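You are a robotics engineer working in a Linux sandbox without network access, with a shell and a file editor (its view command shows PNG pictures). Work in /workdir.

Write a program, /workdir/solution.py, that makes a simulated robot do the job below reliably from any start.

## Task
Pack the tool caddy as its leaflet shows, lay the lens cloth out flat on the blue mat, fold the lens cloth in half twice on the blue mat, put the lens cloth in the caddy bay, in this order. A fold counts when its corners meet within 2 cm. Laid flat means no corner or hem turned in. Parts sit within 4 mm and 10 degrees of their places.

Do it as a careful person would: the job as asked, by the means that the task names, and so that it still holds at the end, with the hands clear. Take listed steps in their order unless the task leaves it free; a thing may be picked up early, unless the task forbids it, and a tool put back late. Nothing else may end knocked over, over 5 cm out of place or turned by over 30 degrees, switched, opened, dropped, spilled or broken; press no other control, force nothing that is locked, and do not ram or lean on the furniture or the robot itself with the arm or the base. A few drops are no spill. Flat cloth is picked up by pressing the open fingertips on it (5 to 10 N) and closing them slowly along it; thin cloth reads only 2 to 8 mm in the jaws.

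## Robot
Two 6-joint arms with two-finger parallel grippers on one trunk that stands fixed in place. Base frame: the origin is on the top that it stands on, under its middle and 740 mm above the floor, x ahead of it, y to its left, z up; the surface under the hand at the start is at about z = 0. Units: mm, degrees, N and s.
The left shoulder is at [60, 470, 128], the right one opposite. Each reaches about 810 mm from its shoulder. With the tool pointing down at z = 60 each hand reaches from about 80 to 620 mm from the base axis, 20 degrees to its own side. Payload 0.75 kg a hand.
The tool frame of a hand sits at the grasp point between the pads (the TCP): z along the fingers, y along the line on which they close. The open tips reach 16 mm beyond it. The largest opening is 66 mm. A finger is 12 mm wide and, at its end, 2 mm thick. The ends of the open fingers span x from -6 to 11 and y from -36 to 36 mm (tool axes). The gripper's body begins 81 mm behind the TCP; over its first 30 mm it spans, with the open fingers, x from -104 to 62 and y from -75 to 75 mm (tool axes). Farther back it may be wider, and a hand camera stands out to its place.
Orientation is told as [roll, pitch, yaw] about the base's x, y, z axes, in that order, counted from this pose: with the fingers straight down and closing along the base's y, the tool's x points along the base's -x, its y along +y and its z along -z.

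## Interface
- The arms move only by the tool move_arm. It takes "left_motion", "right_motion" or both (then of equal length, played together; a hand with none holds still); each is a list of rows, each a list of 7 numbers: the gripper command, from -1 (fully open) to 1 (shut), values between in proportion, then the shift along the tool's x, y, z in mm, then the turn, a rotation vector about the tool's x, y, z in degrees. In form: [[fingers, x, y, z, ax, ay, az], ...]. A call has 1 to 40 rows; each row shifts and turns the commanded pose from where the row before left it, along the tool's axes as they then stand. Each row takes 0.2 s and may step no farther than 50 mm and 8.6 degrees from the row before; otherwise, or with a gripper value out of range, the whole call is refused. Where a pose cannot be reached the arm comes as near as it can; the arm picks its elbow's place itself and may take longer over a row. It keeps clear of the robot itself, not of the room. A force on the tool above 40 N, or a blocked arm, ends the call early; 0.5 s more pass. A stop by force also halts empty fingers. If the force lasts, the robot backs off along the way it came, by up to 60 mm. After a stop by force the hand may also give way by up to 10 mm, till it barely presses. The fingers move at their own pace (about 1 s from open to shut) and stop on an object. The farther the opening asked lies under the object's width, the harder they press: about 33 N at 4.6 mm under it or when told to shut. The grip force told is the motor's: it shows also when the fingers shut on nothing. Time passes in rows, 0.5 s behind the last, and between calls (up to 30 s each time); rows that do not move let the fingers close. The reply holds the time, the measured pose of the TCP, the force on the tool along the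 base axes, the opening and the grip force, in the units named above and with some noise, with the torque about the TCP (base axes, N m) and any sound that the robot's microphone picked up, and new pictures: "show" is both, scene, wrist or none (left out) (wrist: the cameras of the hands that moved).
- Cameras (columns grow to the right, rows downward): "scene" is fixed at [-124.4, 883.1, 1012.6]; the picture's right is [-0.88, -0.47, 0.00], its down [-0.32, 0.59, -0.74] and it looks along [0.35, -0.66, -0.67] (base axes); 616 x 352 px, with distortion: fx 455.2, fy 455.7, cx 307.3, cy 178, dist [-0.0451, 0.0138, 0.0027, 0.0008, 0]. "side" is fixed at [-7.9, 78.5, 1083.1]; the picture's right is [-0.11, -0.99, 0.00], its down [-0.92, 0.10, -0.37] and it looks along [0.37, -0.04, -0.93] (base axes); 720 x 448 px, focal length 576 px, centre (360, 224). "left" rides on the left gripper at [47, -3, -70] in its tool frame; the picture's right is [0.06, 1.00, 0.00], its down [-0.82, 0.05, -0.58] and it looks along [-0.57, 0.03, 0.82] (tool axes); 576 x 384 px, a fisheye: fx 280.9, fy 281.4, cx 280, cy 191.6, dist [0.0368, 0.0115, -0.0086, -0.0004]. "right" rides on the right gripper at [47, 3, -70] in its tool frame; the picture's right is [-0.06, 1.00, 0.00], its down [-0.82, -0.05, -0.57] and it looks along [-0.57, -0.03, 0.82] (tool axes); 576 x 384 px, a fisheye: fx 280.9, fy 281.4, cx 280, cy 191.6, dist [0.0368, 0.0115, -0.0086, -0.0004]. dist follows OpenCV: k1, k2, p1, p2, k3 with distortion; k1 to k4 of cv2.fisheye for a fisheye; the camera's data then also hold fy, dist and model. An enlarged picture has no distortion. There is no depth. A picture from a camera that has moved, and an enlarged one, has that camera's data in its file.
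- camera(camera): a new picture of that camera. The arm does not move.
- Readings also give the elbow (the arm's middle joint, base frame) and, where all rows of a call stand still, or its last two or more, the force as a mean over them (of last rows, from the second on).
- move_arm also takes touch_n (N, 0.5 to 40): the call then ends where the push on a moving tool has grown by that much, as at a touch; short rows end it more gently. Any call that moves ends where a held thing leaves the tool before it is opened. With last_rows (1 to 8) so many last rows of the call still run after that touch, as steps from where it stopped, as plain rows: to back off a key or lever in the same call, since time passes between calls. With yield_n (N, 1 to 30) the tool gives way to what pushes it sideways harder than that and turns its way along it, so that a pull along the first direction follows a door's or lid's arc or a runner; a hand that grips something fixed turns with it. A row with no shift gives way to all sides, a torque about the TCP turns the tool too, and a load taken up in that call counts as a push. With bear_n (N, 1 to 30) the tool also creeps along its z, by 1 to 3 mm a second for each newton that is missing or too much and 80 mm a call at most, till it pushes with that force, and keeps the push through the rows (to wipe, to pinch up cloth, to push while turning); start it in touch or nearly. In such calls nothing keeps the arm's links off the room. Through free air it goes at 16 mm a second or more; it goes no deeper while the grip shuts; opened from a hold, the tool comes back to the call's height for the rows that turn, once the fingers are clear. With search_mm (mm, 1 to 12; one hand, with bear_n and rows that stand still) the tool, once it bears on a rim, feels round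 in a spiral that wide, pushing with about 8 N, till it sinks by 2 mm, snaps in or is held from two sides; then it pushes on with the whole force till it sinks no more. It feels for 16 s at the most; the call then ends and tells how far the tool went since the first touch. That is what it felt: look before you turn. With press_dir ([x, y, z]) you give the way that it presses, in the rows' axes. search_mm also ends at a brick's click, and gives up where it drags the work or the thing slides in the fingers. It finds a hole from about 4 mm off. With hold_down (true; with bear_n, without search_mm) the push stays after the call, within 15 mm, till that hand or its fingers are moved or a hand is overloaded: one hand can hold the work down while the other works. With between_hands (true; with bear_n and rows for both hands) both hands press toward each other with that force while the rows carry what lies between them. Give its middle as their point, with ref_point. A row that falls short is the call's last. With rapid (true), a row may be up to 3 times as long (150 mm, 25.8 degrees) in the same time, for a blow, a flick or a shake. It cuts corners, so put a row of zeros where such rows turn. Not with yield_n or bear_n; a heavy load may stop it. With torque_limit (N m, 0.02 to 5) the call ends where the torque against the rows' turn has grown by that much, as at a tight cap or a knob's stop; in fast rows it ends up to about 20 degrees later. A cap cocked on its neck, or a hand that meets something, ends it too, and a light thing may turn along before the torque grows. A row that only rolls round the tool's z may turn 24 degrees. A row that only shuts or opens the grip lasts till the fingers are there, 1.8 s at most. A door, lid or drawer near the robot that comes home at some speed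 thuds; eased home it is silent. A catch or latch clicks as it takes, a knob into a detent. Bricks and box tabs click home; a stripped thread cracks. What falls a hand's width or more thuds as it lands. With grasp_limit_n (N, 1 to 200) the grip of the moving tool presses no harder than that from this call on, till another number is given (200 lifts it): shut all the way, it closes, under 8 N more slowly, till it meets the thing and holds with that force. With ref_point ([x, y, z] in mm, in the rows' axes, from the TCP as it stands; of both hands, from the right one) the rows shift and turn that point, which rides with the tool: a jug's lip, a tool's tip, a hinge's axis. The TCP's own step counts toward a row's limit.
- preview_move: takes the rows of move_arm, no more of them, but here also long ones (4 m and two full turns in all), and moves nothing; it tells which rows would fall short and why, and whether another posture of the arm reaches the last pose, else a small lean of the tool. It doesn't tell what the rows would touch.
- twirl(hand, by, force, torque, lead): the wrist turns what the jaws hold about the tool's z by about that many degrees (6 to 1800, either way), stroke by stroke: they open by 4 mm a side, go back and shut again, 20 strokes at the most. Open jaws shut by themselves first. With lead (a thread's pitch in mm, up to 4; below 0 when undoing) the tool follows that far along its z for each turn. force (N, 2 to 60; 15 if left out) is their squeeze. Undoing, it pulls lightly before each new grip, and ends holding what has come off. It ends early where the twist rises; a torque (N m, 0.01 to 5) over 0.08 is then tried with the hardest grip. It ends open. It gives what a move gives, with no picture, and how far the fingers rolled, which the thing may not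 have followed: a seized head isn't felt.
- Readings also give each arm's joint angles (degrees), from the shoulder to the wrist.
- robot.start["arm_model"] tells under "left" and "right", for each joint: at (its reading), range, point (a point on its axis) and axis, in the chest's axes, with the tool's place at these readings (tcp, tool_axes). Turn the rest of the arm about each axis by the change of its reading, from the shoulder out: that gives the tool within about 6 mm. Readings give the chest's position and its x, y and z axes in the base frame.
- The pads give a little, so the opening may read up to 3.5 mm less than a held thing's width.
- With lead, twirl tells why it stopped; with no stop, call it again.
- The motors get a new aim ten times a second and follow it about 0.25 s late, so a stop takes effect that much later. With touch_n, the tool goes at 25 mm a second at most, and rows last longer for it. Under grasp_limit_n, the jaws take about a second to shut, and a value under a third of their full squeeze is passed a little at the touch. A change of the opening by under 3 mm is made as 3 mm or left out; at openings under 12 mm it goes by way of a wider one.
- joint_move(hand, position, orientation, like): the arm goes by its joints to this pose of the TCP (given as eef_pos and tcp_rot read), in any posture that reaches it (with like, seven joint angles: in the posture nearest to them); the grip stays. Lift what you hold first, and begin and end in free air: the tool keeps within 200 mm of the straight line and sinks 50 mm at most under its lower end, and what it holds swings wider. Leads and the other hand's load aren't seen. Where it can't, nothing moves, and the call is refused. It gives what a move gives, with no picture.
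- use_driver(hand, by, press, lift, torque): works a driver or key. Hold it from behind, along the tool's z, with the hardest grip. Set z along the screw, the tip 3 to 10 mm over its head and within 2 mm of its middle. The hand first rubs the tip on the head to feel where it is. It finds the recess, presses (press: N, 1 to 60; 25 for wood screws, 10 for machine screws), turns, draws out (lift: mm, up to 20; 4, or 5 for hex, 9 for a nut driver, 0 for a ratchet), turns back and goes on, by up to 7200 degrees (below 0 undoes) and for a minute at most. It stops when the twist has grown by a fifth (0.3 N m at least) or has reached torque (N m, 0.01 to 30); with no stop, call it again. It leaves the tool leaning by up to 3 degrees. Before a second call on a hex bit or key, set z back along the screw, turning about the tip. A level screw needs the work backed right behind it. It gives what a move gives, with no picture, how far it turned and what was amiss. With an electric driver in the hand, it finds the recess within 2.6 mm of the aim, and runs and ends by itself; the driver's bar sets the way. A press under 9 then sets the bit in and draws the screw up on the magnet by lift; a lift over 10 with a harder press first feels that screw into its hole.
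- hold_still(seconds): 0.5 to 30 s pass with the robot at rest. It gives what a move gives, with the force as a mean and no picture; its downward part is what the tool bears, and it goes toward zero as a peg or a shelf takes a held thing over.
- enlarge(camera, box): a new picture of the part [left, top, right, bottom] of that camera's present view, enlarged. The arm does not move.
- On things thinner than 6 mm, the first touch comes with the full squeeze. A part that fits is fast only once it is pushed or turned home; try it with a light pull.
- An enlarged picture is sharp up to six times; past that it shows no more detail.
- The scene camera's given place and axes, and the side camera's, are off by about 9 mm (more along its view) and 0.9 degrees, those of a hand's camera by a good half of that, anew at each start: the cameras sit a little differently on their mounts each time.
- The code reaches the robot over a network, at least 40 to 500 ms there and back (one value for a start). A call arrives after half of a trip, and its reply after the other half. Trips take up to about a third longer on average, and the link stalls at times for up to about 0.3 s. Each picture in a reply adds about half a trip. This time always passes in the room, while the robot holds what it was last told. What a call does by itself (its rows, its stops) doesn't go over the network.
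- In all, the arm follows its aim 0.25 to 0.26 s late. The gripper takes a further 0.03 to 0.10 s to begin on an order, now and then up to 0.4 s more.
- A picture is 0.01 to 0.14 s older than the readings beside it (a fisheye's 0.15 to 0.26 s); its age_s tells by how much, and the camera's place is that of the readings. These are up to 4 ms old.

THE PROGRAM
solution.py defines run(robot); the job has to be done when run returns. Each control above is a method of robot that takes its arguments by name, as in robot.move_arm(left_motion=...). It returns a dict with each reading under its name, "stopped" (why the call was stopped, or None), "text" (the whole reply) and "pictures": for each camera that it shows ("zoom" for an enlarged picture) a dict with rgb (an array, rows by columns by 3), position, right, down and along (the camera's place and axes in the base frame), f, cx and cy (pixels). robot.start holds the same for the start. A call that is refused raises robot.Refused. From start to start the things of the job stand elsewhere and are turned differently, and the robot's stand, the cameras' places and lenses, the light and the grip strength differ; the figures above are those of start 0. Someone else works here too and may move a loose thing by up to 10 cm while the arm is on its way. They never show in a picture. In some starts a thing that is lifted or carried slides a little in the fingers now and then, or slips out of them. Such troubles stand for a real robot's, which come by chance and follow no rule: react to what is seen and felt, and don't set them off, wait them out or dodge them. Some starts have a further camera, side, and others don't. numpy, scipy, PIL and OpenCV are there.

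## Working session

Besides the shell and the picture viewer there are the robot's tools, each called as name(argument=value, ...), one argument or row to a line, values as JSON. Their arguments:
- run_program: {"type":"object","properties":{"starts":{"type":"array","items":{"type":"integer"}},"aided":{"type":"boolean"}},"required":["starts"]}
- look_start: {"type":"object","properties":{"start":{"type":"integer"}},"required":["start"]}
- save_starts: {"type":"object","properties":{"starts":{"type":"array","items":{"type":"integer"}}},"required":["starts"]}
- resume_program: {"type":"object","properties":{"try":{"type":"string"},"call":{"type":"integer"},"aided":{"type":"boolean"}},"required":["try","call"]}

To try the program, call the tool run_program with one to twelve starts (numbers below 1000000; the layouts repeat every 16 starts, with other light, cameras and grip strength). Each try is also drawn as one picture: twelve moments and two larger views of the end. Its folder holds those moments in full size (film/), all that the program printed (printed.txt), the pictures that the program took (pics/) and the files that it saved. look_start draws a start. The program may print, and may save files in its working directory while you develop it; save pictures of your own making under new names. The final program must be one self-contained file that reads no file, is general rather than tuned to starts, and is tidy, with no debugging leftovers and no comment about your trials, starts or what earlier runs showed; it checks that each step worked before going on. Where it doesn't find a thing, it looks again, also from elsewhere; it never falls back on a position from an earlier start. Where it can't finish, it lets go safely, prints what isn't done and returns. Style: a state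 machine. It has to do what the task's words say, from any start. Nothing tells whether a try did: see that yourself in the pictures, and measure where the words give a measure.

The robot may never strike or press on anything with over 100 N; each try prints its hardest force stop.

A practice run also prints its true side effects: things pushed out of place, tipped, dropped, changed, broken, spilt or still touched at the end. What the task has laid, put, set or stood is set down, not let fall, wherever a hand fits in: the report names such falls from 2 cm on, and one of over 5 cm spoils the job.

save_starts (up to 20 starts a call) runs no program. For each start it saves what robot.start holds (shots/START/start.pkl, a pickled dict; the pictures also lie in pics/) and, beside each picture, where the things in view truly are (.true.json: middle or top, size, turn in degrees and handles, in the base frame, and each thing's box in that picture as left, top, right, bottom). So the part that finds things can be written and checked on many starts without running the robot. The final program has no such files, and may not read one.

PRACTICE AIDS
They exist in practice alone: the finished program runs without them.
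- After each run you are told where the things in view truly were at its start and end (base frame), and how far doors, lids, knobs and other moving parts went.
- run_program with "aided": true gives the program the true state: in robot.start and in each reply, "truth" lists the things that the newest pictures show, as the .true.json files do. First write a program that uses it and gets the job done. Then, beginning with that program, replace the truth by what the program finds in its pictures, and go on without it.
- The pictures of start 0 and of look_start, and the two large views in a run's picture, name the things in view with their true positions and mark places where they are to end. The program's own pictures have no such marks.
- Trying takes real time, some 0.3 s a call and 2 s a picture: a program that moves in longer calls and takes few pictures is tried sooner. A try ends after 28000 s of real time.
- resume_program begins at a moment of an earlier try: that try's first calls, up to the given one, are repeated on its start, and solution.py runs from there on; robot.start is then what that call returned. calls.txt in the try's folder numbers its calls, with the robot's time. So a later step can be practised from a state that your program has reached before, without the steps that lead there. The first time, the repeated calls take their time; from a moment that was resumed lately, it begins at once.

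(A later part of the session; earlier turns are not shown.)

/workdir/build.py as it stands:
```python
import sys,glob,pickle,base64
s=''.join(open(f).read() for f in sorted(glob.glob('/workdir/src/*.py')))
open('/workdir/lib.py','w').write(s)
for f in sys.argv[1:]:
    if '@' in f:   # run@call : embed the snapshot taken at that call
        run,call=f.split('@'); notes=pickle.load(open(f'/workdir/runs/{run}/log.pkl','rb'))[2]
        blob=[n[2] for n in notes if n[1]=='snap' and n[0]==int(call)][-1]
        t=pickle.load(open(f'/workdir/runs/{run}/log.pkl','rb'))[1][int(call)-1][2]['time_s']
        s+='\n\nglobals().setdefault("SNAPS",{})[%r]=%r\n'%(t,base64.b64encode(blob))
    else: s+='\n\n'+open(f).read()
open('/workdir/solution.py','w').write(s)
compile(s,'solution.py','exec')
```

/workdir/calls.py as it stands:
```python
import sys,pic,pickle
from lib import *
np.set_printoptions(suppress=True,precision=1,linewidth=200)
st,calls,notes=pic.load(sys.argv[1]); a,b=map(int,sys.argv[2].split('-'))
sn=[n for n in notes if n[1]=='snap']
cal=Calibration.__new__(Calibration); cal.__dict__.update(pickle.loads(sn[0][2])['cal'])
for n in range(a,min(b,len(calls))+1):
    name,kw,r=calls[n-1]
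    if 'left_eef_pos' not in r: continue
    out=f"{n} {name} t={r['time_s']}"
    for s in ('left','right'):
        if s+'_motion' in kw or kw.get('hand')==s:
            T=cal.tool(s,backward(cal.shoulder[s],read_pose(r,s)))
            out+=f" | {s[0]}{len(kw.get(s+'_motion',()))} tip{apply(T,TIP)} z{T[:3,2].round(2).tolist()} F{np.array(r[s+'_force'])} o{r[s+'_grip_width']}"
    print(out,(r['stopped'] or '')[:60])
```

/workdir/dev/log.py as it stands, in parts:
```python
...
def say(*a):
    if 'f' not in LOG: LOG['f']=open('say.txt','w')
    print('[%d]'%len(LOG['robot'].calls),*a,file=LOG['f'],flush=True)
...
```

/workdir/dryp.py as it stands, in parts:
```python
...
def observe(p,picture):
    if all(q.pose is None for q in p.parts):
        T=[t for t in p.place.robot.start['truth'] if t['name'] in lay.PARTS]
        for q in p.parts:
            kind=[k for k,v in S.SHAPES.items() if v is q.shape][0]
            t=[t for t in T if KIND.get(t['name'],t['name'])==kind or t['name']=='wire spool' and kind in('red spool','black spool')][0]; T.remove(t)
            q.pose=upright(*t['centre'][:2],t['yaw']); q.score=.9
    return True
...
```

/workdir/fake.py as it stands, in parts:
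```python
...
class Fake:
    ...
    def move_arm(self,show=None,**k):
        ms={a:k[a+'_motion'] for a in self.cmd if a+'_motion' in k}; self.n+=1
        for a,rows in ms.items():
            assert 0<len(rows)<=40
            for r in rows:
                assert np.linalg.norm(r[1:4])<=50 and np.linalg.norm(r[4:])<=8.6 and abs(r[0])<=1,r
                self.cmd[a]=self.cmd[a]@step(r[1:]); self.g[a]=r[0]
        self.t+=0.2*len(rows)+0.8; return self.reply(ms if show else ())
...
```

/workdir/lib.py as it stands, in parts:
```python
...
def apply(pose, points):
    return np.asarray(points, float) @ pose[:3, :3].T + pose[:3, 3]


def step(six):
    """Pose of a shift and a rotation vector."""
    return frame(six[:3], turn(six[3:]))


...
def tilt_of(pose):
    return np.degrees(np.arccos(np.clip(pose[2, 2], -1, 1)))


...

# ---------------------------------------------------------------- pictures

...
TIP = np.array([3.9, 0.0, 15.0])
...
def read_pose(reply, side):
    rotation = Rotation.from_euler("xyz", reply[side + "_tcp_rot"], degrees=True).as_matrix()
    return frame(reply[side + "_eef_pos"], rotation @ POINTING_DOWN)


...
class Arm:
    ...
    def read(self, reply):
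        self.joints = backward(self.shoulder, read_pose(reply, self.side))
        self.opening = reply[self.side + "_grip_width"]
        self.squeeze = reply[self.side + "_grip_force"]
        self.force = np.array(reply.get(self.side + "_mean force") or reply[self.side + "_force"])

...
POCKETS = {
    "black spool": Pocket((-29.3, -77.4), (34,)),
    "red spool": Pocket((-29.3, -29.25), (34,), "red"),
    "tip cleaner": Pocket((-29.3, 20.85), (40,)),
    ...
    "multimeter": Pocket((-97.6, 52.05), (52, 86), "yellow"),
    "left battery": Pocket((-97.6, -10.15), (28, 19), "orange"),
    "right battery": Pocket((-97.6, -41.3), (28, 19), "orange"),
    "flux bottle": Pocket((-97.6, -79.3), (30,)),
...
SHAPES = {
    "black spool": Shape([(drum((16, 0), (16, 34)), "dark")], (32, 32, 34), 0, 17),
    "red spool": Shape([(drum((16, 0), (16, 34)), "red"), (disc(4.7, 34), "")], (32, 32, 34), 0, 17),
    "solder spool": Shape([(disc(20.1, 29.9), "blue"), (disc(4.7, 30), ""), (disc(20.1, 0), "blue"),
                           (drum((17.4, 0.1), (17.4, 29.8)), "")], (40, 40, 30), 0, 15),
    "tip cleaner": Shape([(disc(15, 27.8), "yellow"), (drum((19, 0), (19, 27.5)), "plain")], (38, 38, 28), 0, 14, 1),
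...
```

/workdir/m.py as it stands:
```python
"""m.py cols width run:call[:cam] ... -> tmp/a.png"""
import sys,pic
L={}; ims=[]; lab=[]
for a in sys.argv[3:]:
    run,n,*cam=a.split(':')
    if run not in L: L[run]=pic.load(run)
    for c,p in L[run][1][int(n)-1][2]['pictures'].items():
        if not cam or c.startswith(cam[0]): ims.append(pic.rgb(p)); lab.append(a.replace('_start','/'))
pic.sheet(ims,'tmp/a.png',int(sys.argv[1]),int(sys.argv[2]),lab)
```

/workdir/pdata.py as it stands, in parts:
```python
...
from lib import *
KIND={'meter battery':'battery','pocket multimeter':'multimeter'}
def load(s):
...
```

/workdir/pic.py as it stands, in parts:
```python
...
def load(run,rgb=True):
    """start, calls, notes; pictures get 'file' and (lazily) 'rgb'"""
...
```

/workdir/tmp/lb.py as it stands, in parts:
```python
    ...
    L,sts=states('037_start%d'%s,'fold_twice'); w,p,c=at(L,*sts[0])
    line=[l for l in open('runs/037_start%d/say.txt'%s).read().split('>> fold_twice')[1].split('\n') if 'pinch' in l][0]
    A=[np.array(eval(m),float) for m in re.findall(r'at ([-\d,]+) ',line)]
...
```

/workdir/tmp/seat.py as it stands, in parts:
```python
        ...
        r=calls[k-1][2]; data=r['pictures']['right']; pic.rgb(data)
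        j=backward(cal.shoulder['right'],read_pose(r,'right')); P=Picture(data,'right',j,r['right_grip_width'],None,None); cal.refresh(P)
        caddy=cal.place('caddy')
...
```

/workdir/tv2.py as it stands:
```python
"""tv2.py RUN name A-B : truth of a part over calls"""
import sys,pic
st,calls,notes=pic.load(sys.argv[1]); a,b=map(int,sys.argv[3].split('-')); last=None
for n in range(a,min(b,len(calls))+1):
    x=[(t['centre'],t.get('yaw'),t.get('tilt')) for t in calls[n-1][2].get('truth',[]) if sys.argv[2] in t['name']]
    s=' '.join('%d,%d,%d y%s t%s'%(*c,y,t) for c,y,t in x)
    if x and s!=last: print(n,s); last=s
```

```bash
cd /workdir && cat > hdata.py <<'E'
"""collect held pictures -> tmp/held.pkl"""
import pic,pickle,glob,re,numpy as np
from lib import *
NAME={'black spool':'wire spool','red spool':'wire spool','right battery':'meter battery','left battery':'meter battery'}
out=[]
for d in sorted(glob.glob('runs/03[679]_start*')):
    st,calls,notes=pic.load(d); say=open(d+'/say.txt').read()
    feels=[(int(n),p) for n,p in re.findall(r'^\[(\d+)\] feel ([a-z ]+?)  ',say,re.M)]
    held=[n for n in notes if n[1]=='held']
    def last(n):
        while 'right' not in calls[n-1][2]['pictures']: n-=1
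        return n
    for k,(n0,p) in enumerate(feels):
        n1=feels[k+1][0] if k+1<len(feels) else 1e9
        seq=[]
        for n,_,pocket,tool,cam,ih in held:
            if n0<n<n1:
                m=last(n); r=calls[m-1][2]; mid=apply(tool@ih,SHAPES[pocket.replace('right ','').replace('left ','')].middle)
                ts=[t for t in r.get('truth',[]) if t['name']==NAME.get(p,p)]
                t=min(ts,key=lambda t:np.linalg.norm(np.array(t['centre'])-mid)) if ts else None
                seq.append(dict(n=m,data=r['pictures']['right'],opening=r['right_grip_width'],tool=tool,camera=cam,in_hand=ih,truth=t,mid=mid))
        if seq:
            m=last(n0); r=calls[m-1][2]
            out.append(dict(run=d[5:],pocket=p,n=m,data=r['pictures']['right'],opening=r['right_grip_width'],seq=seq))
pickle.dump(out,open('tmp/held.pkl','wb')); print(len(out),sum(len(o['seq']) for o in out))
for o in out:
    s=o['seq'][0]; t=s['truth']; sh=SHAPES[o['pocket'].replace('right ','').replace('left ','')]
    if t is None: print(o['run'],o['pocket'],'no truth'); continue
    tl=[q['truth']['tilt'] for q in o['seq'][:2] if q['truth']]
    slide=s['in_hand'][2,3]-(sh.grip_height+7)
    if max(tl)>3 or abs(slide)>2.5 or abs(t['centre'][2]-s['mid'][2])>2.5: print(o['run'][2:].replace('_start','/'),s['n'],o['pocket'],'tilt',tl,'est %.0f'%tilt_of(s['tool']@s['in_hand']),'slide %.0f dz %.0f'%(slide,t['centre'][2]-s['mid'][2]))
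E
python3 build.py >/dev/null; python3 hdata.py
```

```text
326 771
6/32 38 black spool tilt [1, 0] est 0 slide 8 dz -0
6/32 50 red spool tilt [0, 1] est 0 slide 8 dz -1
6/32 65 tip cleaner tilt [1, 1] est 0 slide 8 dz 1
6/32 98 solder spool tilt [2, 2] est 4 slide 9 dz -1
6/32 116 flux bottle tilt [1, 1] est 0 slide 9 dz -3
6/32 130 right battery tilt [1, 1] est 1 slide 10 dz 1
6/32 150 left battery tilt [0, 0] est 0 slide 9 dz -0
036_start32 multimeter no truth
6/32 193 tip pack tilt [0, 0] est 0 slide 9 dz 1
6/32 207 solder pump tilt [1, 1] est 1 slide 25 dz 2
6/33 35 black spool tilt [0, 0] est 0 slide 8 dz -1
6/33 50 red spool tilt [0, 0] est 0 slide 8 dz -1
6/33 62 tip cleaner tilt [1, 0] est 0 slide 8 dz 0
6/33 73 solder spool tilt [2, 1] est 0 slide 9 dz -0
6/33 84 flux bottle tilt [1, 1] est 1 slide 7 dz -2
6/33 98 right battery tilt [1, 1] est 0 slide 8 dz 1
6/33 110 left battery tilt [1, 1] est 0 slide 8 dz 0
036_start33 multimeter no truth
6/33 140 tip pack tilt [1, 1] est 0 slide 7 dz -0
6/33 152 solder pump tilt [2, 2] est 0 slide 9 dz 2
6/34 38 black spool tilt [0, 0] est 0 slide 9 dz -0
6/34 52 red spool tilt [1, 1] est 0 slide 8 dz -0
6/34 66 tip cleaner tilt [1, 1] est 0 slide 8 dz -0
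6/34 77 solder spool tilt [1, 1] est 0 slide 8 dz -1
6/34 89 flux bottle tilt [1, 1] est 0 slide 8 dz -2
6/34 109 right battery tilt [1, 0] est 0 slide 8 dz 0
6/34 123 left battery tilt [0, 0] est 0 slide 9 dz -0
036_start34 multimeter no truth
6/34 149 tip pack tilt [0, 1] est 0 slide 10 dz -0
6/34 163 solder pump tilt [0, 0] est 0 slide 12 dz -0
6/35 35 black spool tilt [0, 0] est 0 slide 7 dz -1
6/35 50 red spool tilt [1, 1] est 0 slide 8 dz -1
6/35 64 tip cleaner tilt [0, 0] est 0 slide 8 dz -0
6/35 76 solder spool tilt [2, 2] est 0 slide 8 dz -1
6/35 90 flux bottle tilt [1, 1] est 0 slide 8 dz -2
6/35 101 right battery tilt [1, 0] est 0 slide 8 dz 1
6/35 111 left battery tilt [0, 1] est 0 slide 11 dz 1
036_start35 multimeter no truth
6/35 142 tip pack tilt [2, 1] est 0 slide 7 dz -0
6/35 157 solder pump tilt [2, 2] est 0 slide 9 dz 3
6/36 38 black spool tilt [0, 0] est 0 slide 8 dz -1
6/36 50 red spool tilt [0, 0] est 0 slide 7 dz -0
6/36 62 tip cleaner tilt [0, 0] est 0 slide 7 dz 1
6/36 73 solder spool tilt [1, 2] est 0 slide 7 dz -1
6/36 89 flux bottle tilt [1, 1] est 0 slide 6 dz -2
6/36 103 right battery tilt [0, 1] est 0 slide 9 dz 0
6/36 116 left battery tilt [1, 1] est 0 slide 7 dz 1
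036_start36 multimeter no truth
6/36 152 tip pack tilt [1, 0] est 0 slide 7 dz -1
6/36 163 solder pump tilt [0, 0] est 0 slide 8 dz 0
6/37 40 black spool tilt [1, 1] est 0 slide 9 dz 0
6/37 52 red spool tilt [1, 1] est 0 slide 8 dz -0
6/37 71 tip cleaner tilt [0, 1] est 0 slide 10 dz 1
6/37 83 solder spool tilt [1, 1] est 2 slide 8 dz -1
6/37 99 flux bottle tilt [1, 1] est 0 slide 8 dz -2
6/37 123 right battery tilt [0, 0] est 0 slide 9 dz -0
6/37 161 left battery tilt [1, 0] est 0 slide 8 dz 0
036_start37 multimeter no truth
6/37 188 tip pack tilt [1, 1] est 2 slide 10 dz 2
6/37 201 solder pump tilt [0, 1] est 1 slide 9 dz 2
6/38 35 black spool tilt [0, 0] est 0 slide 5 dz -0
6/38 46 red spool tilt [2, 2] est 0 slide 8 dz -1
6/38 62 tip cleaner tilt [1, 1] est 0 slide 11 dz 1
6/38 76 solder spool tilt [1, 1] est 0 slide 8 dz -0
6/38 92 flux bottle tilt [1, 1] est 0 slide 7 dz -2
6/38 102 right battery tilt [0, 1] est 0 slide 8 dz -0
6/38 116 left battery tilt [0, 0] est 0 slide 10 dz -0
036_start38 multimeter no truth
6/38 141 tip pack tilt [1, 1] est 0 slide 7 dz -1
6/38 158 solder pump tilt [0, 0] est 0 slide 8 dz -1
6/39 47 black spool tilt [0, 0] est 0 slide 6 dz -0
6/39 58 red spool tilt [1, 1] est 0 slide 9 dz -0
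6/39 72 tip cleaner tilt [0, 0] est 0 slide 7 dz -0
6/39 83 solder spool tilt [2, 2] est 0 slide 8 dz -1
6/39 103 flux bottle tilt [1, 1] est 0 slide 9 dz -1
6/39 116 right battery tilt [0, 0] est 0 slide 7 dz 0
6/39 128 left battery tilt [1, 1] est 0 slide 8 dz 0
036_start39 multimeter no truth
6/39 154 tip pack tilt [0, 0] est 0 slide 9 dz 0
6/39 165 solder pump tilt [1, 3] est 2 slide 12 dz 4
6/40 42 black spool tilt [0, 0] est 0 slide 8 dz -0
6/40 52 red spool tilt [1, 1] est 0 slide 8 dz -1
6/40 62 tip cleaner tilt [2, 2] est 1 slide 9 dz -0
6/40 82 solder spool tilt [2, 2] est 0 slide 8 dz -1
6/40 96 flux bottle tilt [1, 1] est 0 slide 7 dz -2
6/40 108 right battery tilt [0, 0] est 0 slide 8 dz 1
6/40 124 left battery tilt [1, 1] est 0 slide 9 dz -0
036_start40 multimeter no truth
6/40 150 tip pack tilt [1, 1] est 0 slide 7 dz -1
6/40 163 solder pump tilt [0, 1] est 0 slide 8 dz 1
6/41 35 black spool tilt [2, 2] est 0 slide 8 dz -1
6/41 49 red spool tilt [1, 1] est 0 slide 8 dz -1
6/41 59 tip cleaner tilt [0, 0] est 0 slide 6 dz -1
6/41 72 solder spool tilt [2, 2] est 0 slide 8 dz -0
6/41 85 flux bottle tilt [1, 1] est 0 slide 7 dz -2
6/41 95 right battery tilt [1, 0] est 0 slide 7 dz -0
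6/41 106 left battery tilt [1, 1] est 0 slide 6 dz -0
036_start41 multimeter no truth
6/41 131 tip pack tilt [1, 1] est 0 slide 8 dz 0
6/41 150 solder pump tilt [0, 0] est 0 slide 9 dz -1
6/42 40 black spool tilt [0, 0] est 0 slide 9 dz -0
6/42 50 red spool tilt [1, 1] est 0 slide 9 dz -0
6/42 63 tip cleaner tilt [0, 0] est 0 slide 7 dz -1
6/42 75 solder spool tilt [1, 1] est 0 slide 8 dz -1
6/42 87 flux bottle tilt [1, 1] est 1 slide 11 dz -1
6/42 99 right battery tilt [0, 1] est 0 slide 7 dz 1
6/42 110 left battery tilt [0, 1] est 0 slide 11 dz 1
036_start42 multimeter no truth
6/42 153 tip pack tilt [1, 4] est 3 slide 14 dz 3
6/42 166 solder pump tilt [1, 0] est 0 slide 6 dz -0
6/43 35 black spool tilt [2, 2] est 0 slide 8 dz -1
6/43 48 red spool tilt [0, 1] est 1 slide 9 dz -1
6/43 62 tip cleaner tilt [0, 0] est 0 slide 7 dz 1
6/43 76 solder spool tilt [2, 2] est 1 slide 8 dz -1
6/43 90 flux bottle tilt [1, 1] est 0 slide 9 dz -2
6/43 105 right battery tilt [0, 0] est 0 slide 8 dz 0
6/43 134 left battery tilt [0, 0] est 0 slide 12 dz 0
036_start43 multimeter no truth
6/43 163 tip pack tilt [1, 1] est 0 slide 7 dz -1
6/43 177 solder pump tilt [2, 3] est 1 slide 10 dz 4
7/44 33 black spool tilt [1, 0] est 0 slide 8 dz -0
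7/45 33 black spool tilt [1, 1] est 0 slide 9 dz -1
7/46 39 black spool tilt [0, 1] est 0 slide 10 dz -1
7/46 51 red spool tilt [0, 1] est 0 slide 7 dz -1
7/46 64 tip cleaner tilt [1, 1] est 0 slide 8 dz 0
7/46 76 solder spool tilt [2, 2] est 0 slide 8 dz -0
7/46 89 flux bottle tilt [1, 1] est 0 slide 6 dz -2
7/46 100 right battery tilt [1, 0] est 0 slide 8 dz 0
7/46 115 left battery tilt [1, 1] est 0 slide 8 dz 1
037_start46 multimeter no truth
7/46 141 tip pack tilt [0, 0] est 0 slide 10 dz 1
7/46 154 solder pump tilt [2, 2] est 0 slide 10 dz 3
7/47 38 black spool tilt [1, 1] est 0 slide 8 dz -0
7/47 51 red spool tilt [1, 1] est 0 slide 8 dz -0
7/47 64 tip cleaner tilt [0, 0] est 0 slide 8 dz -0
7/47 78 solder spool tilt [40, 40] est 0 slide 8 dz -1
7/48 36 black spool tilt [2, 2] est 0 slide 9 dz -1
7/48 50 red spool tilt [1, 1] est 0 slide 11 dz -0
7/48 64 tip cleaner tilt [1, 1] est 0 slide 9 dz 1
7/48 82 solder spool tilt [1, 1] est 2 slide 8 dz 0
7/48 102 flux bottle tilt [1, 1] est 0 slide 8 dz -2
7/48 114 right battery tilt [0, 0] est 0 slide 10 dz 0
7/48 128 left battery tilt [0, 0] est 0 slide 8 dz -1
037_start48 multimeter no truth
7/48 153 tip pack tilt [0, 0] est 0 slide 9 dz 1
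7/48 170 solder pump tilt [0, 1] est 1 slide 9 dz -0
7/49 37 black spool tilt [0, 1] est 0 slide 10 dz -0
7/49 53 red spool tilt [0, 0] est 0 slide 9 dz -0
7/49 64 tip cleaner tilt [0, 0] est 0 slide 8 dz 0
7/49 79 solder spool tilt [0, 1] est 0 slide 9 dz 1
7/49 91 flux bottle tilt [1, 1] est 0 slide 8 dz -2
7/49 101 right battery tilt [0, 1] est 1 slide 12 dz 0
7/49 113 left battery tilt [1, 0] est 0 slide 11 dz -0
037_start49 multimeter no truth
7/49 142 tip pack tilt [1, 1] est 1 slide 8 dz 1
7/49 161 solder pump tilt [2, 1] est 0 slide 9 dz 2
7/50 37 black spool tilt [1, 0] est 0 slide 8 dz 0
7/50 49 red spool tilt [1, 1] est 0 slide 7 dz 0
7/50 59 tip cleaner tilt [1, 1] est 0 slide 9 dz 1
7/50 70 solder spool tilt [1, 0] est 0 slide 8 dz 0
7/50 82 flux bottle tilt [1, 1] est 0 slide 6 dz -2
7/50 93 right battery tilt [0, 0] est 0 slide 8 dz -0
7/50 103 left battery tilt [0, 0] est 0 slide 9 dz -0
037_start50 multimeter no truth
7/50 125 tip pack tilt [0, 0] est 0 slide 8 dz -0
7/50 138 solder pump tilt [0, 0] est 0 slide 7 dz -0
7/51 38 black spool tilt [1, 1] est 0 slide 6 dz -1
7/51 51 red spool tilt [1, 1] est 0 slide 8 dz 0
7/51 62 tip cleaner tilt [0, 0] est 0 slide 7 dz -1
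7/51 74 solder spool tilt [2, 2] est 0 slide 7 dz -0
7/51 85 flux bottle tilt [0, 0] est 0 slide 7 dz -2
7/51 97 right battery tilt [1, 1] est 0 slide 7 dz 0
7/51 109 left battery tilt [0, 0] est 0 slide 8 dz -0
037_start51 multimeter no truth
7/51 146 tip pack tilt [1, 2] est 3 slide 8 dz -0
7/51 165 solder pump tilt [2, 3] est 1 slide 12 dz 3
7/52 35 black spool tilt [0, 0] est 0 slide 9 dz -0
7/52 49 red spool tilt [0, 0] est 0 slide 8 dz -0
7/52 62 tip cleaner tilt [2, 2] est 0 slide 7 dz 1
7/52 75 solder spool tilt [1, 2] est 0 slide 7 dz -0
7/52 90 flux bottle tilt [1, 1] est 0 slide 7 dz -2
7/52 108 right battery tilt [1, 0] est 0 slide 8 dz 1
7/52 121 left battery tilt [2, 1] est 2 slide 17 dz 1
037_start52 multimeter no truth
7/52 148 tip pack tilt [1, 0] est 0 slide 9 dz 1
7/52 168 solder pump tilt [0, 0] est 0 slide 8 dz -1
7/53 36 black spool tilt [0, 0] est 0 slide 8 dz -0
7/53 51 red spool tilt [1, 1] est 0 slide 7 dz -0
7/53 67 tip cleaner tilt [1, 1] est 0 slide 9 dz 2
7/53 82 solder spool tilt [3, 1] est 4 slide 8 dz -0
7/53 97 flux bottle tilt [1, 0] est 0 slide 8 dz -2
7/53 112 right battery tilt [0, 0] est 0 slide 7 dz -0
7/53 128 left battery tilt [0, 0] est 0 slide 9 dz -0
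037_start53 multimeter no truth
7/53 155 tip pack tilt [1, 0] est 0 slide 9 dz -0
7/53 169 solder pump tilt [2, 2] est 1 slide 12 dz 3
7/54 36 black spool tilt [1, 0] est 0 slide 6 dz -0
7/54 52 red spool tilt [1, 1] est 0 slide 8 dz -2
7/54 65 tip cleaner tilt [0, 0] est 0 slide 7 dz -0
7/54 79 solder spool tilt [1, 1] est 0 slide 9 dz -1
7/54 94 flux bottle tilt [1, 1] est 0 slide 8 dz -2
7/54 105 right battery tilt [1, 1] est 0 slide 7 dz -0
7/54 118 left battery tilt [0, 0] est 0 slide 8 dz 0
037_start54 multimeter no truth
7/54 153 tip pack tilt [1, 1] est 0 slide 8 dz 0
7/54 164 solder pump tilt [2, 3] est 2 slide 10 dz 3
7/55 42 black spool tilt [1, 1] est 0 slide 9 dz -1
7/55 53 red spool tilt [1, 0] est 0 slide 7 dz -0
7/55 64 tip cleaner tilt [0, 0] est 0 slide 7 dz -0
7/55 83 solder spool tilt [2, 2] est 0 slide 8 dz -0
7/55 98 flux bottle tilt [1, 1] est 0 slide 5 dz -1
7/55 111 right battery tilt [0, 0] est 0 slide 9 dz -0
7/55 124 left battery tilt [1, 1] est 0 slide 9 dz 0
037_start55 multimeter no truth
7/55 150 tip pack tilt [0, 0] est 0 slide 8 dz -0
7/55 166 solder pump tilt [1, 2] est 2 slide 11 dz 3
9/56 36 black spool tilt [0, 0] est 0 slide 8 dz -1
9/56 49 red spool tilt [1, 1] est 0 slide 7 dz -1
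9/56 60 tip cleaner tilt [1, 1] est 0 slide 8 dz 0
9/56 72 solder spool tilt [2, 2] est 0 slide 8 dz 0
9/56 87 flux bottle tilt [1, 1] est 0 slide 8 dz -2
9/56 104 right battery tilt [0, 0] est 0 slide 8 dz 1
9/56 119 left battery tilt [1, 0] est 0 slide 10 dz -0
039_start56 multimeter no truth
9/56 148 tip pack tilt [1, 1] est 0 slide 11 dz -1
9/56 160 solder pump tilt [1, 1] est 0 slide 9 dz 1
9/57 36 black spool tilt [2, 2] est 0 slide 8 dz -1
9/57 48 red spool tilt [1, 1] est 0 slide 8 dz -1
9/57 59 tip cleaner tilt [0, 0] est 0 slide 8 dz 0
9/57 69 solder spool tilt [2, 2] est 0 slide 8 dz -1
9/57 83 flux bottle tilt [1, 1] est 0 slide 7 dz -2
9/57 93 right battery tilt [0, 0] est 0 slide 7 dz -0
9/58 35 black spool tilt [0, 0] est 0 slide 8 dz -0
9/58 46 red spool tilt [1, 0] est 0 slide 9 dz -1
9/58 60 tip cleaner tilt [0, 0] est 0 slide 8 dz 1
9/58 74 solder spool tilt [2, 2] est 0 slide 8 dz -0
9/58 88 flux bottle tilt [1, 1] est 0 slide 6 dz -2
9/58 104 right battery tilt [0, 0] est 0 slide 8 dz -0
9/58 120 left battery tilt [0, 1] est 0 slide 8 dz 1
9/59 35 black spool tilt [1, 1] est 0 slide 7 dz -0
9/59 49 red spool tilt [0, 0] est 0 slide 9 dz -1
9/59 69 tip cleaner tilt [1, 1] est 0 slide 7 dz -0
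9/59 83 solder spool tilt [2, 2] est 0 slide 7 dz -1
9/59 99 flux bottle tilt [1, 1] est 0 slide 7 dz -2
9/59 117 right battery tilt [1, 1] est 0 slide 8 dz 0
9/59 129 left battery tilt [0, 1] est 0 slide 9 dz 1
039_start59 multimeter no truth
9/59 158 tip pack tilt [1, 1] est 1 slide 10 dz 1
9/59 186 solder pump tilt [90, 90] est 0 slide 6 dz 0
9/60 34 black spool tilt [1, 0] est 0 slide 8 dz -0
9/60 46 red spool tilt [1, 0] est 0 slide 8 dz -0
9/60 59 tip cleaner tilt [0, 1] est 0 slide 9 dz 1
9/60 72 solder spool tilt [0, 0] est 0 slide 8 dz -0
9/60 85 flux bottle tilt [1, 1] est 0 slide 7 dz -2
9/60 95 right battery tilt [1, 1] est 0 slide 10 dz 0
9/60 106 left battery tilt [26, 29] est 0 slide 8 dz -14
9/61 33 black spool tilt [0, 0] est 0 slide 8 dz -1
9/61 47 red spool tilt [1, 1] est 0 slide 7 dz -1
9/61 62 tip cleaner tilt [1, 1] est 0 slide 8 dz -1
9/61 74 solder spool tilt [2, 2] est 0 slide 9 dz -1
9/61 87 flux bottle tilt [1, 1] est 0 slide 8 dz -2
9/61 98 right battery tilt [0, 0] est 0 slide 8 dz 1
9/61 112 left battery tilt [0, 0] est 0 slide 8 dz -0
039_start61 multimeter no truth
9/61 142 tip pack tilt [1, 1] est 0 slide 10 dz -1
9/61 156 solder pump tilt [1, 0] est 0 slide 8 dz -1
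9/61 176 solder pump tilt [3, 3] est 0 slide 11 dz -1
9/61 192 solder pump tilt [3, 3] est 0 slide 12 dz 0
9/61 208 solder pump tilt [4, 3] est 0 slide 13 dz -0
9/61 228 solder pump tilt [3, 3] est 0 slide 13 dz -0
9/61 244 solder pump tilt [3, 3] est 0 slide 12 dz -0
9/61 264 solder pump tilt [4] est 0 slide 12 dz -0
9/62 37 black spool tilt [0, 3] est 3 slide 8 dz -1
9/62 48 red spool tilt [1, 0] est 0 slide 8 dz -0
9/62 60 tip cleaner tilt [1, 1] est 0 slide 10 dz 1
9/62 70 solder spool tilt [1, 1] est 0 slide 8 dz -1
9/62 80 flux bottle tilt [1, 1] est 0 slide 8 dz -2
9/62 91 right battery tilt [0, 1] est 0 slide 5 dz 1
9/62 104 left battery tilt [2, 1] est 0 slide 8 dz -2
039_start62 multimeter no truth
9/62 128 tip pack tilt [0, 1] est 0 slide 9 dz 0
9/62 138 solder pump tilt [1, 2] est 1 slide 11 dz 2
9/63 38 black spool tilt [1, 0] est 0 slide 8 dz -0
9/63 50 red spool tilt [1, 1] est 0 slide 9 dz -1
9/63 61 tip cleaner tilt [1, 1] est 0 slide 8 dz -0
9/63 71 solder spool tilt [35, 35] est 0 slide 8 dz -0
9/64 37 black spool tilt [0, 0] est 0 slide 10 dz -0
9/64 53 red spool tilt [0, 1] est 0 slide 9 dz -0
9/64 64 tip cleaner tilt [1, 1] est 0 slide 9 dz -0
9/64 79 solder spool tilt [1, 1] est 2 slide 8 dz 0
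9/64 97 flux bottle tilt [1, 1] est 0 slide 6 dz -1
9/64 114 right battery tilt [1, 0] est 0 slide 9 dz 1
9/64 128 left battery tilt [0, 0] est 0 slide 9 dz -0
039_start64 multimeter no truth
9/64 158 tip pack tilt [0, 0] est 0 slide 9 dz 0
9/64 205 solder pump tilt [1, 1] est 0 slide 8 dz 0
9/65 36 black spool tilt [0, 0] est 0 slide 9 dz -0
9/65 47 red spool tilt [0, 0] est 0 slide 7 dz -0
9/65 59 tip cleaner tilt [1, 1] est 0 slide 8 dz -1
9/65 69 solder spool tilt [2, 2] est 0 slide 8 dz -1
9/65 82 flux bottle tilt [1, 1] est 0 slide 7 dz -2
9/65 94 right battery tilt [1, 1] est 0 slide 8 dz 1
9/65 107 left battery tilt [1, 1] est 0 slide 6 dz -0
039_start65 multimeter no truth
9/65 140 tip pack tilt [1, 0] est 1 slide 10 dz 2
9/65 152 solder pump tilt [2, 2] est 0 slide 11 dz 2
9/66 37 black spool tilt [1, 0] est 0 slide 8 dz 0
9/66 49 red spool tilt [1, 0] est 0 slide 9 dz -1
9/66 62 tip cleaner tilt [1, 1] est 0 slide 8 dz -0
9/66 85 solder spool tilt [2, 2] est 0 slide 8 dz -1
9/66 98 flux bottle tilt [1, 1] est 0 slide 8 dz -2
9/66 110 right battery tilt [1, 0] est 0 slide 12 dz 1
9/66 121 left battery tilt [0, 4] est 4 slide 8 dz 1
039_start66 multimeter no truth
9/66 159 tip pack tilt [0, 1] est 0 slide 7 dz 0
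9/66 171 solder pump tilt [1, 1] est 0 slide 7 dz -1
9/67 36 black spool tilt [1, 1] est 0 slide 8 dz -2
9/67 49 red spool tilt [1, 1] est 0 slide 8 dz -1
9/67 65 tip cleaner tilt [0, 0] est 0 slide 7 dz -1
9/67 85 solder spool tilt [2, 2] est 0 slide 8 dz 0
9/67 102 flux bottle tilt [1, 1] est 0 slide 7 dz -2
9/67 121 right battery tilt [1, 1] est 0 slide 9 dz 1
9/67 142 left battery tilt [0, 0] est 0 slide 7 dz 0
039_start67 multimeter no truth
9/67 211 tip pack tilt [1, 1] est 0 slide 7 dz -0
9/67 226 solder pump tilt [1, 1] est 0 slide 8 dz 0
```

```bash
cd /workdir
sed -i '/^for o in out:/,$d' hdata.py; sed -i "s/t\['centre'\],t.get('yaw')/t.get('centre',t.get('top')),t.get('yaw')/" tv2.py
python3 tv2.py 039_start63 'solder spool' 60-72; python3 calls.py 039_start63 69-71;python3 tv2.py 037_start47 'solder spool' 66-79; python3 calls.py 037_start47 76-78; python3 tv2.py 039_start60 'wire' 44-131 | tail -5; python3 m.py 3 1500 039_start63:67 039_start63:70 039_start63:71 037_start47:77 037_start47:78 039_start60:103
```

```text
60 180,-410,15 y-86.0 t0
70 179,-410,15 y-86.0 t0
71 373,-44,75 y-58.0 t35
72 364,-63,41 y-58.0 t35
69 move_arm t=225.9 | r10 tip[ 183.8 -409.3   16.1] z[-0.08, -0.05, -1.0] F[0.3 1.5 0.2] o56.0 
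70 move_arm t=228.0 | r5 tip[ 183.8 -409.3   16.1] z[-0.08, -0.05, -1.0] F[ 1.  -0.7  1.4] o38.9 
71 move_arm t=233.9 | r24 tip[375.4 -45.8  75.1] z[-0.06, -0.1, -0.99] F[-2.7 -4.1 -3. ] o38.6 
66 180,-410,15 y-86.0 t0
78 373,-47,75 y-57.0 t40
79 363,-66,41 y-58.0 t40
76 move_arm t=240.8 | r10 tip[ 185.4 -410.    16.6] z[-0.08, -0.05, -1.0] F[ 1.5  1.6 -0.4] o55.9 
77 move_arm t=243.3 | r5 tip[ 185.3 -410.    16.7] z[-0.08, -0.05, -1.0] F[0.6 0.8 0.1] o38.9 
78 move_arm t=249.4 | r24 tip[376.  -48.1  74.4] z[-0.07, -0.11, -0.99] F[-1.4 -1.9 -2.2] o38.5 
107 362,-167,34 y34.0 t26 362,-217,29 y-93.0 t0
108 362,-166,34 y34.0 t26 362,-217,29 y-93.0 t0
116 362,-167,34 y34.0 t26 362,-217,29 y-93.0 t0
125 362,-167,34 y34.0 t25 362,-217,29 y-93.0 t0
130 362,-167,34 y34.0 t25 362,-218,29 y-93.0 t0
```

View /workdir/tmp/a.png

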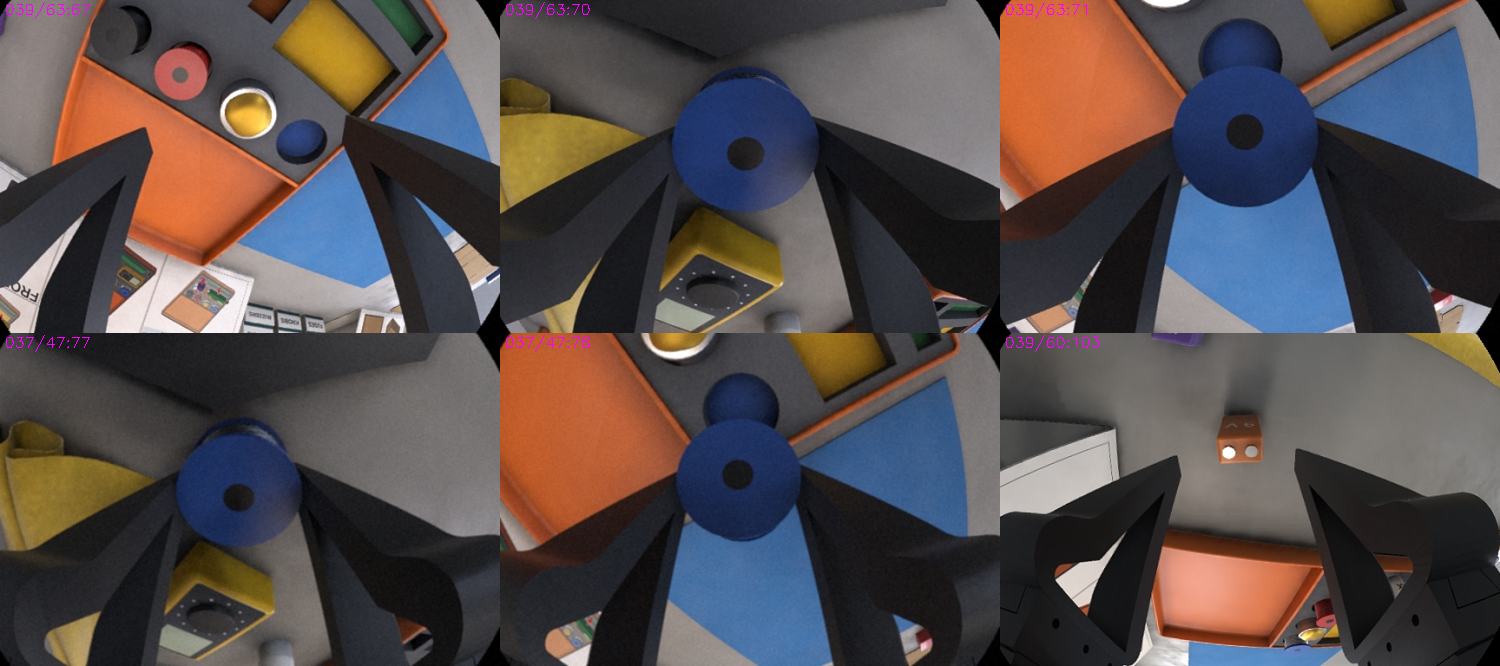

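```bash
cd /workdir && ls runs/039_start66 runs/039_start66/film | head -30; cat runs/039_start66/printed.txt | head; grep -rl -i "fell\|dropped" runs/039_start*/*.txt runs/036_start32/*.txt | head; for a in "039_start66 solder 73-78" "039_start57 batter 106-112" "039_start59 pump 168-176" "037_start55 solder 72-78"; do set -- $a; echo $a; python3 tv2.py $1 "$([ $2 = solder ] && echo 'solder spool' || echo $2)" $3; done; python3 calls.py 039_start66 74-75;python3 calls.py 039_start57 107-108; python3 calls.py 037_start55 73-74;python3 calls.py 039_start59 171-172
```

```text
runs/039_start66:
calls.txt
film
film.png
log.pkl
pics
printed.txt
say.txt
solution.py

runs/039_start66/film:
00_0s.png
01_51s.png
02_82s.png
03_128s.png
04_187s.png
05_234s.png
06_335s.png
07_418s.png
08_592s.png
09_820s.png
10_913s.png
11_1071s.png
{'survey': 2, 'solder spool': 2} 1070
039_start66 solder 73-78
73 510,-482,15 y141.0 t0
74 510,-483,15 y141.0 t0
75 495,-418,15 y146.0 t0
039_start57 batter 106-112
106 703,-411,24 y19.0 t0 294,-182,36 y-90.0 t0
108 729,-443,13 y44.0 t90 294,-182,36 y-90.0 t0
039_start59 pump 168-176
168 515,-421,11 y-103.0 t0
171 516,-421,11 y-103.0 t0
172 492,-412,11 y-101.0 t90
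037_start55 solder 72-78
72 94,-228,15 y65.0 t0
73 93,-228,15 y65.0 t0
74 194,-146,15 y69.0 t0
74 move_arm t=235.9 | r5 tip[ 513.7 -486.1   15.4] z[0.01, 0.0, -1.0] F[ 3.6 -1.1  0.7] o38.8 
75 move_arm t=239.4 | r23 tip[ 515.7 -414.4   76.5] z[0.0, 0.0, -1.0] F[1.9 0.4 0.8] o0.0 stopped in row 9 (right hand): the held thing left the tool;
107 move_arm t=331.3 | r5 tip[ 702.  -409.5   26.4] z[0.39, 0.14, -0.91] F[-3.  -0.5 -0.2] o25.2 
108 move_arm t=334.4 | r27 tip[ 700.9 -410.3  112.4] z[0.4, 0.13, -0.91] F[-11.3  -0.3  -2.9] o0.0 stopped in row 8 (right hand): the held thing left the tool;
73 move_arm t=223.7 | r5 tip[  95.2 -228.8   15.2] z[0.0, -0.0, -1.0] F[-0.5 -2.1  0.9] o38.4 
74 move_arm t=227.6 | r20 tip[251.1 -90.5  59.7] z[-0.0, -0.0, -1.0] F[ 0.1 -0.5 -1.3] o0.0 stopped in row 13 (right hand): the held thing left the tool
171 move_arm t=452.8 | r5 tip[ 518.2 -428.5    4.8] z[0.0, 0.01, -1.0] F[-3.  -0.5  0.1] o20.1 
172 move_arm t=455.6 | r38 tip[ 520.8 -427.7   66.3] z[0.01, 0.01, -1.0] F[0.9 0.4 0.1] o0.0 stopped in row 6 (right hand): the held thing left the tool;
```

```bash
cd /workdir && grep -n "def routes" -A32 src/c_robot.py; grep -n "def follow" -A48 src/c_robot.py; grep -n "def eased" -A14 src/c_robot.py
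```

```text
322:    def routes(self, start, end, pace):
323-        """Ways of swinging from start to end: the direct one, then others that keep nearer the shoulder."""
324-        offsets = [(pose[:3, 3] - self.shoulder) * (1, 1, 0) for pose in (start, end)]
325-        for pull in (0, 70, 140, 220):
326-            most = max(250.0, max(map(np.linalg.norm, offsets)) - pull)
327-            inner = [self.eased(moved(pose, unit(offset) * min(0.0, most - np.linalg.norm(offset)))) if pull else pose
328-                     for pose, offset in zip((start, end), offsets)]
329-            corners = [start, *inner, end]
330-            yield [pose for a, b in zip(corners, corners[1:]) if not np.allclose(a, b)
331-                   for pose in self.line(a, b, pace, swing=True)] or [end]
332-
333-    def through(self, poses, pace, swing=False):
334-        corners = [self.pose] + list(poses)
335-        return [pose for a, b in zip(corners, corners[1:]) for pose in self.line(a, b, pace, swing)]
336-
337-    @property
338-    def stiffness(self):
339-        """Force in N with which the tool presses for each mm that it is sent into the table."""
340-        return min(5.0, 3.5e5 / np.sum((self.pose[:2, 3] - self.shoulder[:2]) ** 2))
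341-
342-    def aims(self, poses, relax=True):
343-        """Joint commands that lead the arm along the poses; relaxed, it ends without any lead."""
344-        anchor, ways, aims = self.joints.copy(), np.zeros(6), []
345-        for pose in poses:
346-            joints = np.clip(self.calibration.joints(self.side, pose), JOINT_LOW - 2, JOINT_HIGH + 2)
347-            turning = np.abs(joints - anchor) > 0.04
348-            ways = np.where(turning, np.sign(joints - anchor), ways)
349-            anchor = np.where(turning, joints, anchor)
350-            aims.append(joints + self.friction.lead(joints, ways))
351-        self.wanted = joints, ways
352-        return aims + [aims[-1]] * 2 + [joints + self.friction.lead(joints, 0 if relax else ways)]
353-
354-    def rows(self, start, end, count):
407:    def follow(self, paths, look=False, free=True, **options):
408-        """Leads each arm along its poses. In free air, the outcome teaches it its friction."""
409-        for arm in paths:
410-            if free and arm.lost:
411-                arm.reset_aim()
412-        done = self.play({arm: arm.aims(poses, free) for arm, poses in paths.items()}, look, **options)
413-        for arm in paths:
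414-            if done and free and not arm.lost:
415-                arm.friction.learn(arm.wanted[0], arm.joints, arm.wanted[1])
416-        return done
417-
418-    def move(self, arm, *poses, pace=25.0, swing=False, **options):
419-        return self.follow({arm: arm.through(poses, pace, swing)}, **options)
420-
421-    def settle(self, arm, pose, across=0.5, along=1.0, angle=0.4, tries=6):
422-        """Corrects the tool's pose in small moves until it is as close as asked."""
423-        for _ in range(tries + 1):
424-            shift = pose[:3, 3] - arm.pose[:3, 3]
425-            twist = np.linalg.norm(step_between(arm.pose, pose)[3:])
426-            if np.hypot(*shift[:2]) < across and abs(shift[2]) < along and twist < angle:
427-                return True
428-            if not self.move(arm, pose, pace=8):
429-                break
430-        return False
431-
432-    def wait(self, arm, rows=1, **options):
433-        return self.play({arm: [arm.aim] * rows}, **options)
434-
435-    def grip(self, arms, width, rows=3, **options):
436-        """Moves the fingers evenly to a width, and gives them the time to get there."""
437-        starts = {arm: arm.grip for arm in arms}
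438-        for arm in arms:
439-            arm.set_opening(width)
440-        grips = {arm: np.linspace(starts[arm], arm.grip, rows + 1)[1:] for arm in arms}
441-        return self.play({arm: [arm.aim] * (rows + 2) for arm in arms}, grips=grips, **options)
442-
443-    def look(self, arm):
444-        """A picture from the arm's camera, with the arm at rest."""
445-        while arm.side not in self.reply.get("pictures", ()) or self.reply is self.robot.start:
446-            self.wait(arm, look=True)
447-        picture = arm.picture(self.reply)
448-        self.reply = {**self.reply, "pictures": {name: data for name, data in self.reply["pictures"].items()
449-                                                 if name != arm.side}}
450-        return picture
267:    def eased(self, pose):
268-        """The pose, leaning outward or inward about the fingertips as far as it takes to reach it."""
269-        tip = apply(pose, TIP)
270-        axis = np.cross(unit((tip - self.shoulder) * (1, 1, 0)), UP)
271-        leaning = (frame(tip, turn(axis * angle) @ pose[:3, :3]) @ frame(-TIP)
272-                   for angle in sorted(span(44, 2), key=abs))
273-        return next(filter(self.at_ease, leaning), pose)
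274-
275-    def twist(self, pose):
276-        return self.calibration.joints(self.side, pose)[5]
277-
278-    def set_opening(self, width):
279-        self.grip = float(np.clip(1 - 2 * width / WIDEST, -1, 1))
280-
281-    def lose_aim(self):
```

```bash
cd /workdir && python3 - <<'E'
import pic,numpy as np
from lib import *
np.set_printoptions(suppress=True,precision=0,linewidth=200)
st,calls,notes=pic.load('039_start63')
seen={}
for c in calls[:72]:
    for t in c[2].get('truth',[]):
        if 'centre' in t and t['size'][2]>15: seen[t['name'],round(t['centre'][0]/60),round(t['centre'][1]/60)]=t
for t in seen.values():
    if 50<t['centre'][0]<450 and -520<t['centre'][1]<-200: print(t['name'],t['centre'],t['size'])
name,kw,r=calls[70]; T=read_pose(calls[69][2],'right')
out=[]
for row in kw['right_motion']:
    T=T@step(np.array(row[1:])); out.append('%d,%d,%d'%tuple(apply(T,TIP)))
print(' '.join(out)); print(r['text'][-400:])
E
```

```text
Traceback (most recent call last):
  File "<stdin>", line 8, in <module>
KeyError: 'size'
```

```bash
cd /workdir && python3 - <<'E'
import pic,numpy as np
from lib import *
np.set_printoptions(suppress=True,precision=0,linewidth=200)
st,calls,notes=pic.load('039_start63')
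seen={}
for c in calls[:72]:
    for t in c[2].get('truth',[]):
        if 'centre' in t and t.get('size',[0,0,0])[-1]>15: seen[t['name'],round(t['centre'][0]/60),round(t['centre'][1]/60)]=t
for t in seen.values():
    if 50<t['centre'][0]<450 and -520<t['centre'][1]<-200: print(t['name'],t['centre'],t['size'])
name,kw,r=calls[70]; T=read_pose(calls[69][2],'right')
out=[]
for row in kw['right_motion']:
    T=T@step(np.array(row[1:])); out.append('%d,%d,%d'%tuple(apply(T,TIP)))
print(' '.join(out)); print(r['text'][-200:])
E
python3 -c "
import cv2,numpy as np,glob
f=sorted(glob.glob('runs/039_start63/film/*.png'))[4]; print(f); im=cv2.imread(f); print(im.shape); cv2.imwrite('tmp/a.png',im)" 
```

```text
tip pack [420.0, -367.0, 17.0] [28.0, 24.0, 34.0]
pocket multimeter [269.0, -393.0, 15.0] [84.0, 50.0, 29.0]
flux bottle [309.0, -314.0, 39.0] [28.0, 28.0, 78.0]
solder spool [179.0, -410.0, 15.0] [40.0, 40.0, 30.0]
wire spool [431.0, -304.0, 17.0] [32.0, 32.0, 34.0]
wire spool [355.0, -380.0, 17.0] [32.0, 32.0, 34.0]
wire spool [362.0, -217.0, 29.0] [32.0, 32.0, 34.0]
180,-407,32 180,-408,44 180,-408,57 180,-408,69 180,-408,82 180,-408,82 200,-390,79 217,-370,78 233,-349,78 247,-326,78 258,-302,78 269,-277,79 277,-249,79 283,-221,79 287,-191,79 289,-161,80 306,-139,80 322,-117,81 339,-95,81 356,-73,81 372,-51,82 372,-51,82 372,-51,82 372,-51,91

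right_elbow: [214.0, -266.1, 296.1]
right joints allow a turn about the tool's z of: [180.0, -160.0]
chest position: [0.1, -0.0, 127.8]
chest axes: [[1.0, 0.0, 0.0], [0.0, 1.0, 0.0], [0.0, 0.0, 1.0]]
runs/039_start63/film/04_96s.png
(400, 640, 3)
```

```bash
cd /workdir && python3 - <<'E'
import pic
st,calls,notes=pic.load('039_start63')
rows=[[round(float(x),3) for x in r] for r in calls[70][1]['right_motion']]
open('solution.py','w').write('''ROWS=%r
def run(robot):
    print(robot.preview_move(right_motion=ROWS)['text'][:300])
    for a,b in ((0,6),(6,8),(8,10),(10,12),(12,15),(15,18)):
        r=robot.move_arm(right_motion=ROWS[a:b],show='both')
        print(b,r['right_eef_pos'],r['right_tcp_rot'],r['right_force'],[(t['name'][-5:],t['centre'],t['tilt']) for t in r['truth'] if t['name'] in('solder spool','flux bottle')])
'''%rows)
E
sed -n 70,71p runs/039_start63/calls.txt | cut -c1-100
```

```text
70 228.0 s move_arm
71 233.9 s move_arm
```

resume_program(
  try="039_start63",
  call=70,
  aided=true,
)

```text
start 63: the program ran to its end; ended at 238 s after 7 calls; force stops 0; side effects: sc reel is still touched; picture: runs/044_start63/film.png
truly, at the start (base frame, mm): solder pump middle [483.0, -425.0, 11.0], turned 87.0 degrees; tip pack middle [420.0, -367.0, 17.0], turned -88.0 degrees; pocket multimeter middle [269.0, -393.0, 15.0], turned 170.0 degrees; meter battery middle [558.0, -426.0, 24.0], turned 104.0 degrees; meter battery middle [578.0, -537.0, 24.0], turned 144.0 degrees; flux bottle middle [309.0, -314.0, 39.0], turned 110.0 degrees; solder spool middle [180.0, -410.0, 15.0], turned -86.0 degrees; tip cleaner middle [43.0, -196.0, 14.0], turned -36.0 degrees; wire spool middle [431.0, -304.0, 17.0], turned -90.0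 degrees; wire spool middle [355.0, -380.0, 17.0], turned -19.0 degrees; lens cloth middle [325.0, -490.0, 11.0], its own corners [[203.0, -441.0, 1.0], [212.0, -554.0, 1.0], [451.0, -521.0, 1.0], [439.0, -444.0, 1.0]], 42% lying open; blue mat top [370.0, 140.0, 2.0], turned -90.0 degrees; caddy bay top [482.0, -140.0, 7.0], turned -90.0 degrees; tool caddy middle [392.0, -140.0, 14.0], turned -90.0 degrees; relay box middle [270.0, 345.0, 11.0], turned -90.0 degrees; diode box middle [380.0, 345.0, 11.0], turned -86.0 degrees
truly, at the end (base frame, mm): solder pump middle [483.0, -425.0, 11.0], turned 87.0 degrees; tip pack middle [420.0, -367.0, 17.0], turned -88.0 degrees; pocket multimeter middle [269.0, -393.0, 15.0], turned 170.0 degrees; meter battery middle [558.0, -426.0, 24.0], turned 104.0 degrees; meter battery middle [578.0, -537.0, 24.0], turned 144.0 degrees; flux bottle middle [309.0, -314.0, 39.0], turned 110.0 degrees; solder spool middle [323.0, -113.0, 75.0], turned -58.0 degrees; tip cleaner middle [362.0, -119.0, 26.0], turned -85.0 degrees; wire spool middle [362.0, -169.0, 29.0], turned -60.0 degrees; wire spool middle [362.0, -217.0, 29.0], turned 11.0 degrees; lens cloth middle [325.0, -490.0, 11.0], its own corners [[203.0, -441.0, 1.0], [212.0, -554.0, 1.0], [451.0, -521.0, 1.0], [439.0, -444.0, 1.0]], 42% lying open; blue mat top [370.0, 140.0, 2.0], turned -90.0 degrees; caddy bay top [482.0, -140.0, 7.0], turned -90.0 degrees; tool caddy middle [392.0, -140.0, 14.0], turned -90.0 degrees; brown mailer right inner wall middle [320.0, 428.0, 2.0], turned to 0.0 degrees (shut 90.0, open 0.0); brown mailer right wall top middle [320.0, 460.0, 2.0], turned to 0.0 degrees (shut 90.0, open 0.0)
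truly, parts that move: brown mailer right inner wall turns from 90 (shut) to 0 (open) degrees: 0 at the start, 0 to 0 on the way, 0 at the end; brown mailer right wall top turns from 90 (shut) to 0 (open) degrees: 0 at the start, 0 to 0 on the way, 0 at the end; brown mailer right outer wall turns from 90 (shut) to 0 (open) degrees: -0 at the start, -0 to -0 on the way, -0 at the end
every row is in reach
6 [183.1, -407.6, 92.5] [1.7, 7.2, 29.3] [2.3, 0.0, -7.1] [('ottle', [309.0, -314.0, 39.0], 0), ('spool', [183.0, -408.0, 75.0], 36)]
8 [218.7, -371.2, 92.9] [1.8, 7.6, 34.9] [-4.3, -2.8, -1.8] [('ottle', [309.0, -314.0, 39.0], 0), ('spool', [218.0, -371.0, 76.0], 35)]
10 [248.7, -327.1, 93.0] [1.9, 7.6, 41.0] [-4.5, -3.8, -0.8] [('ottle', [309.0, -314.0, 39.0], 0), ('spool', [248.0, -326.0, 76.0], 35)]
12 [272.1, -276.7, 92.6] [2.0, 7.7, 47.0] [-3.4, -2.5, -2.5] [('ottle', [309.0, -314.0, 39.0], 0), ('spool', [271.0, -275.0, 75.0], 35)]
15 [289.6, -191.1, 93.0] [1.9, 7.8, 56.2] [-3.6, -4.3, -1.9] [('ottle', [309.0, -314.0, 39.0], 0), ('spool', [288.0, -189.0, 75.0], 35)]
18 [324.8, -117.3, 93.2] [2.0, 7.8, 59.6] [-4.2, -5.8, -2.8] [('ottle', [309.0, -314.0, 39.0], 0), ('spool', [323.0, -114.0, 75.0], 35)]
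```

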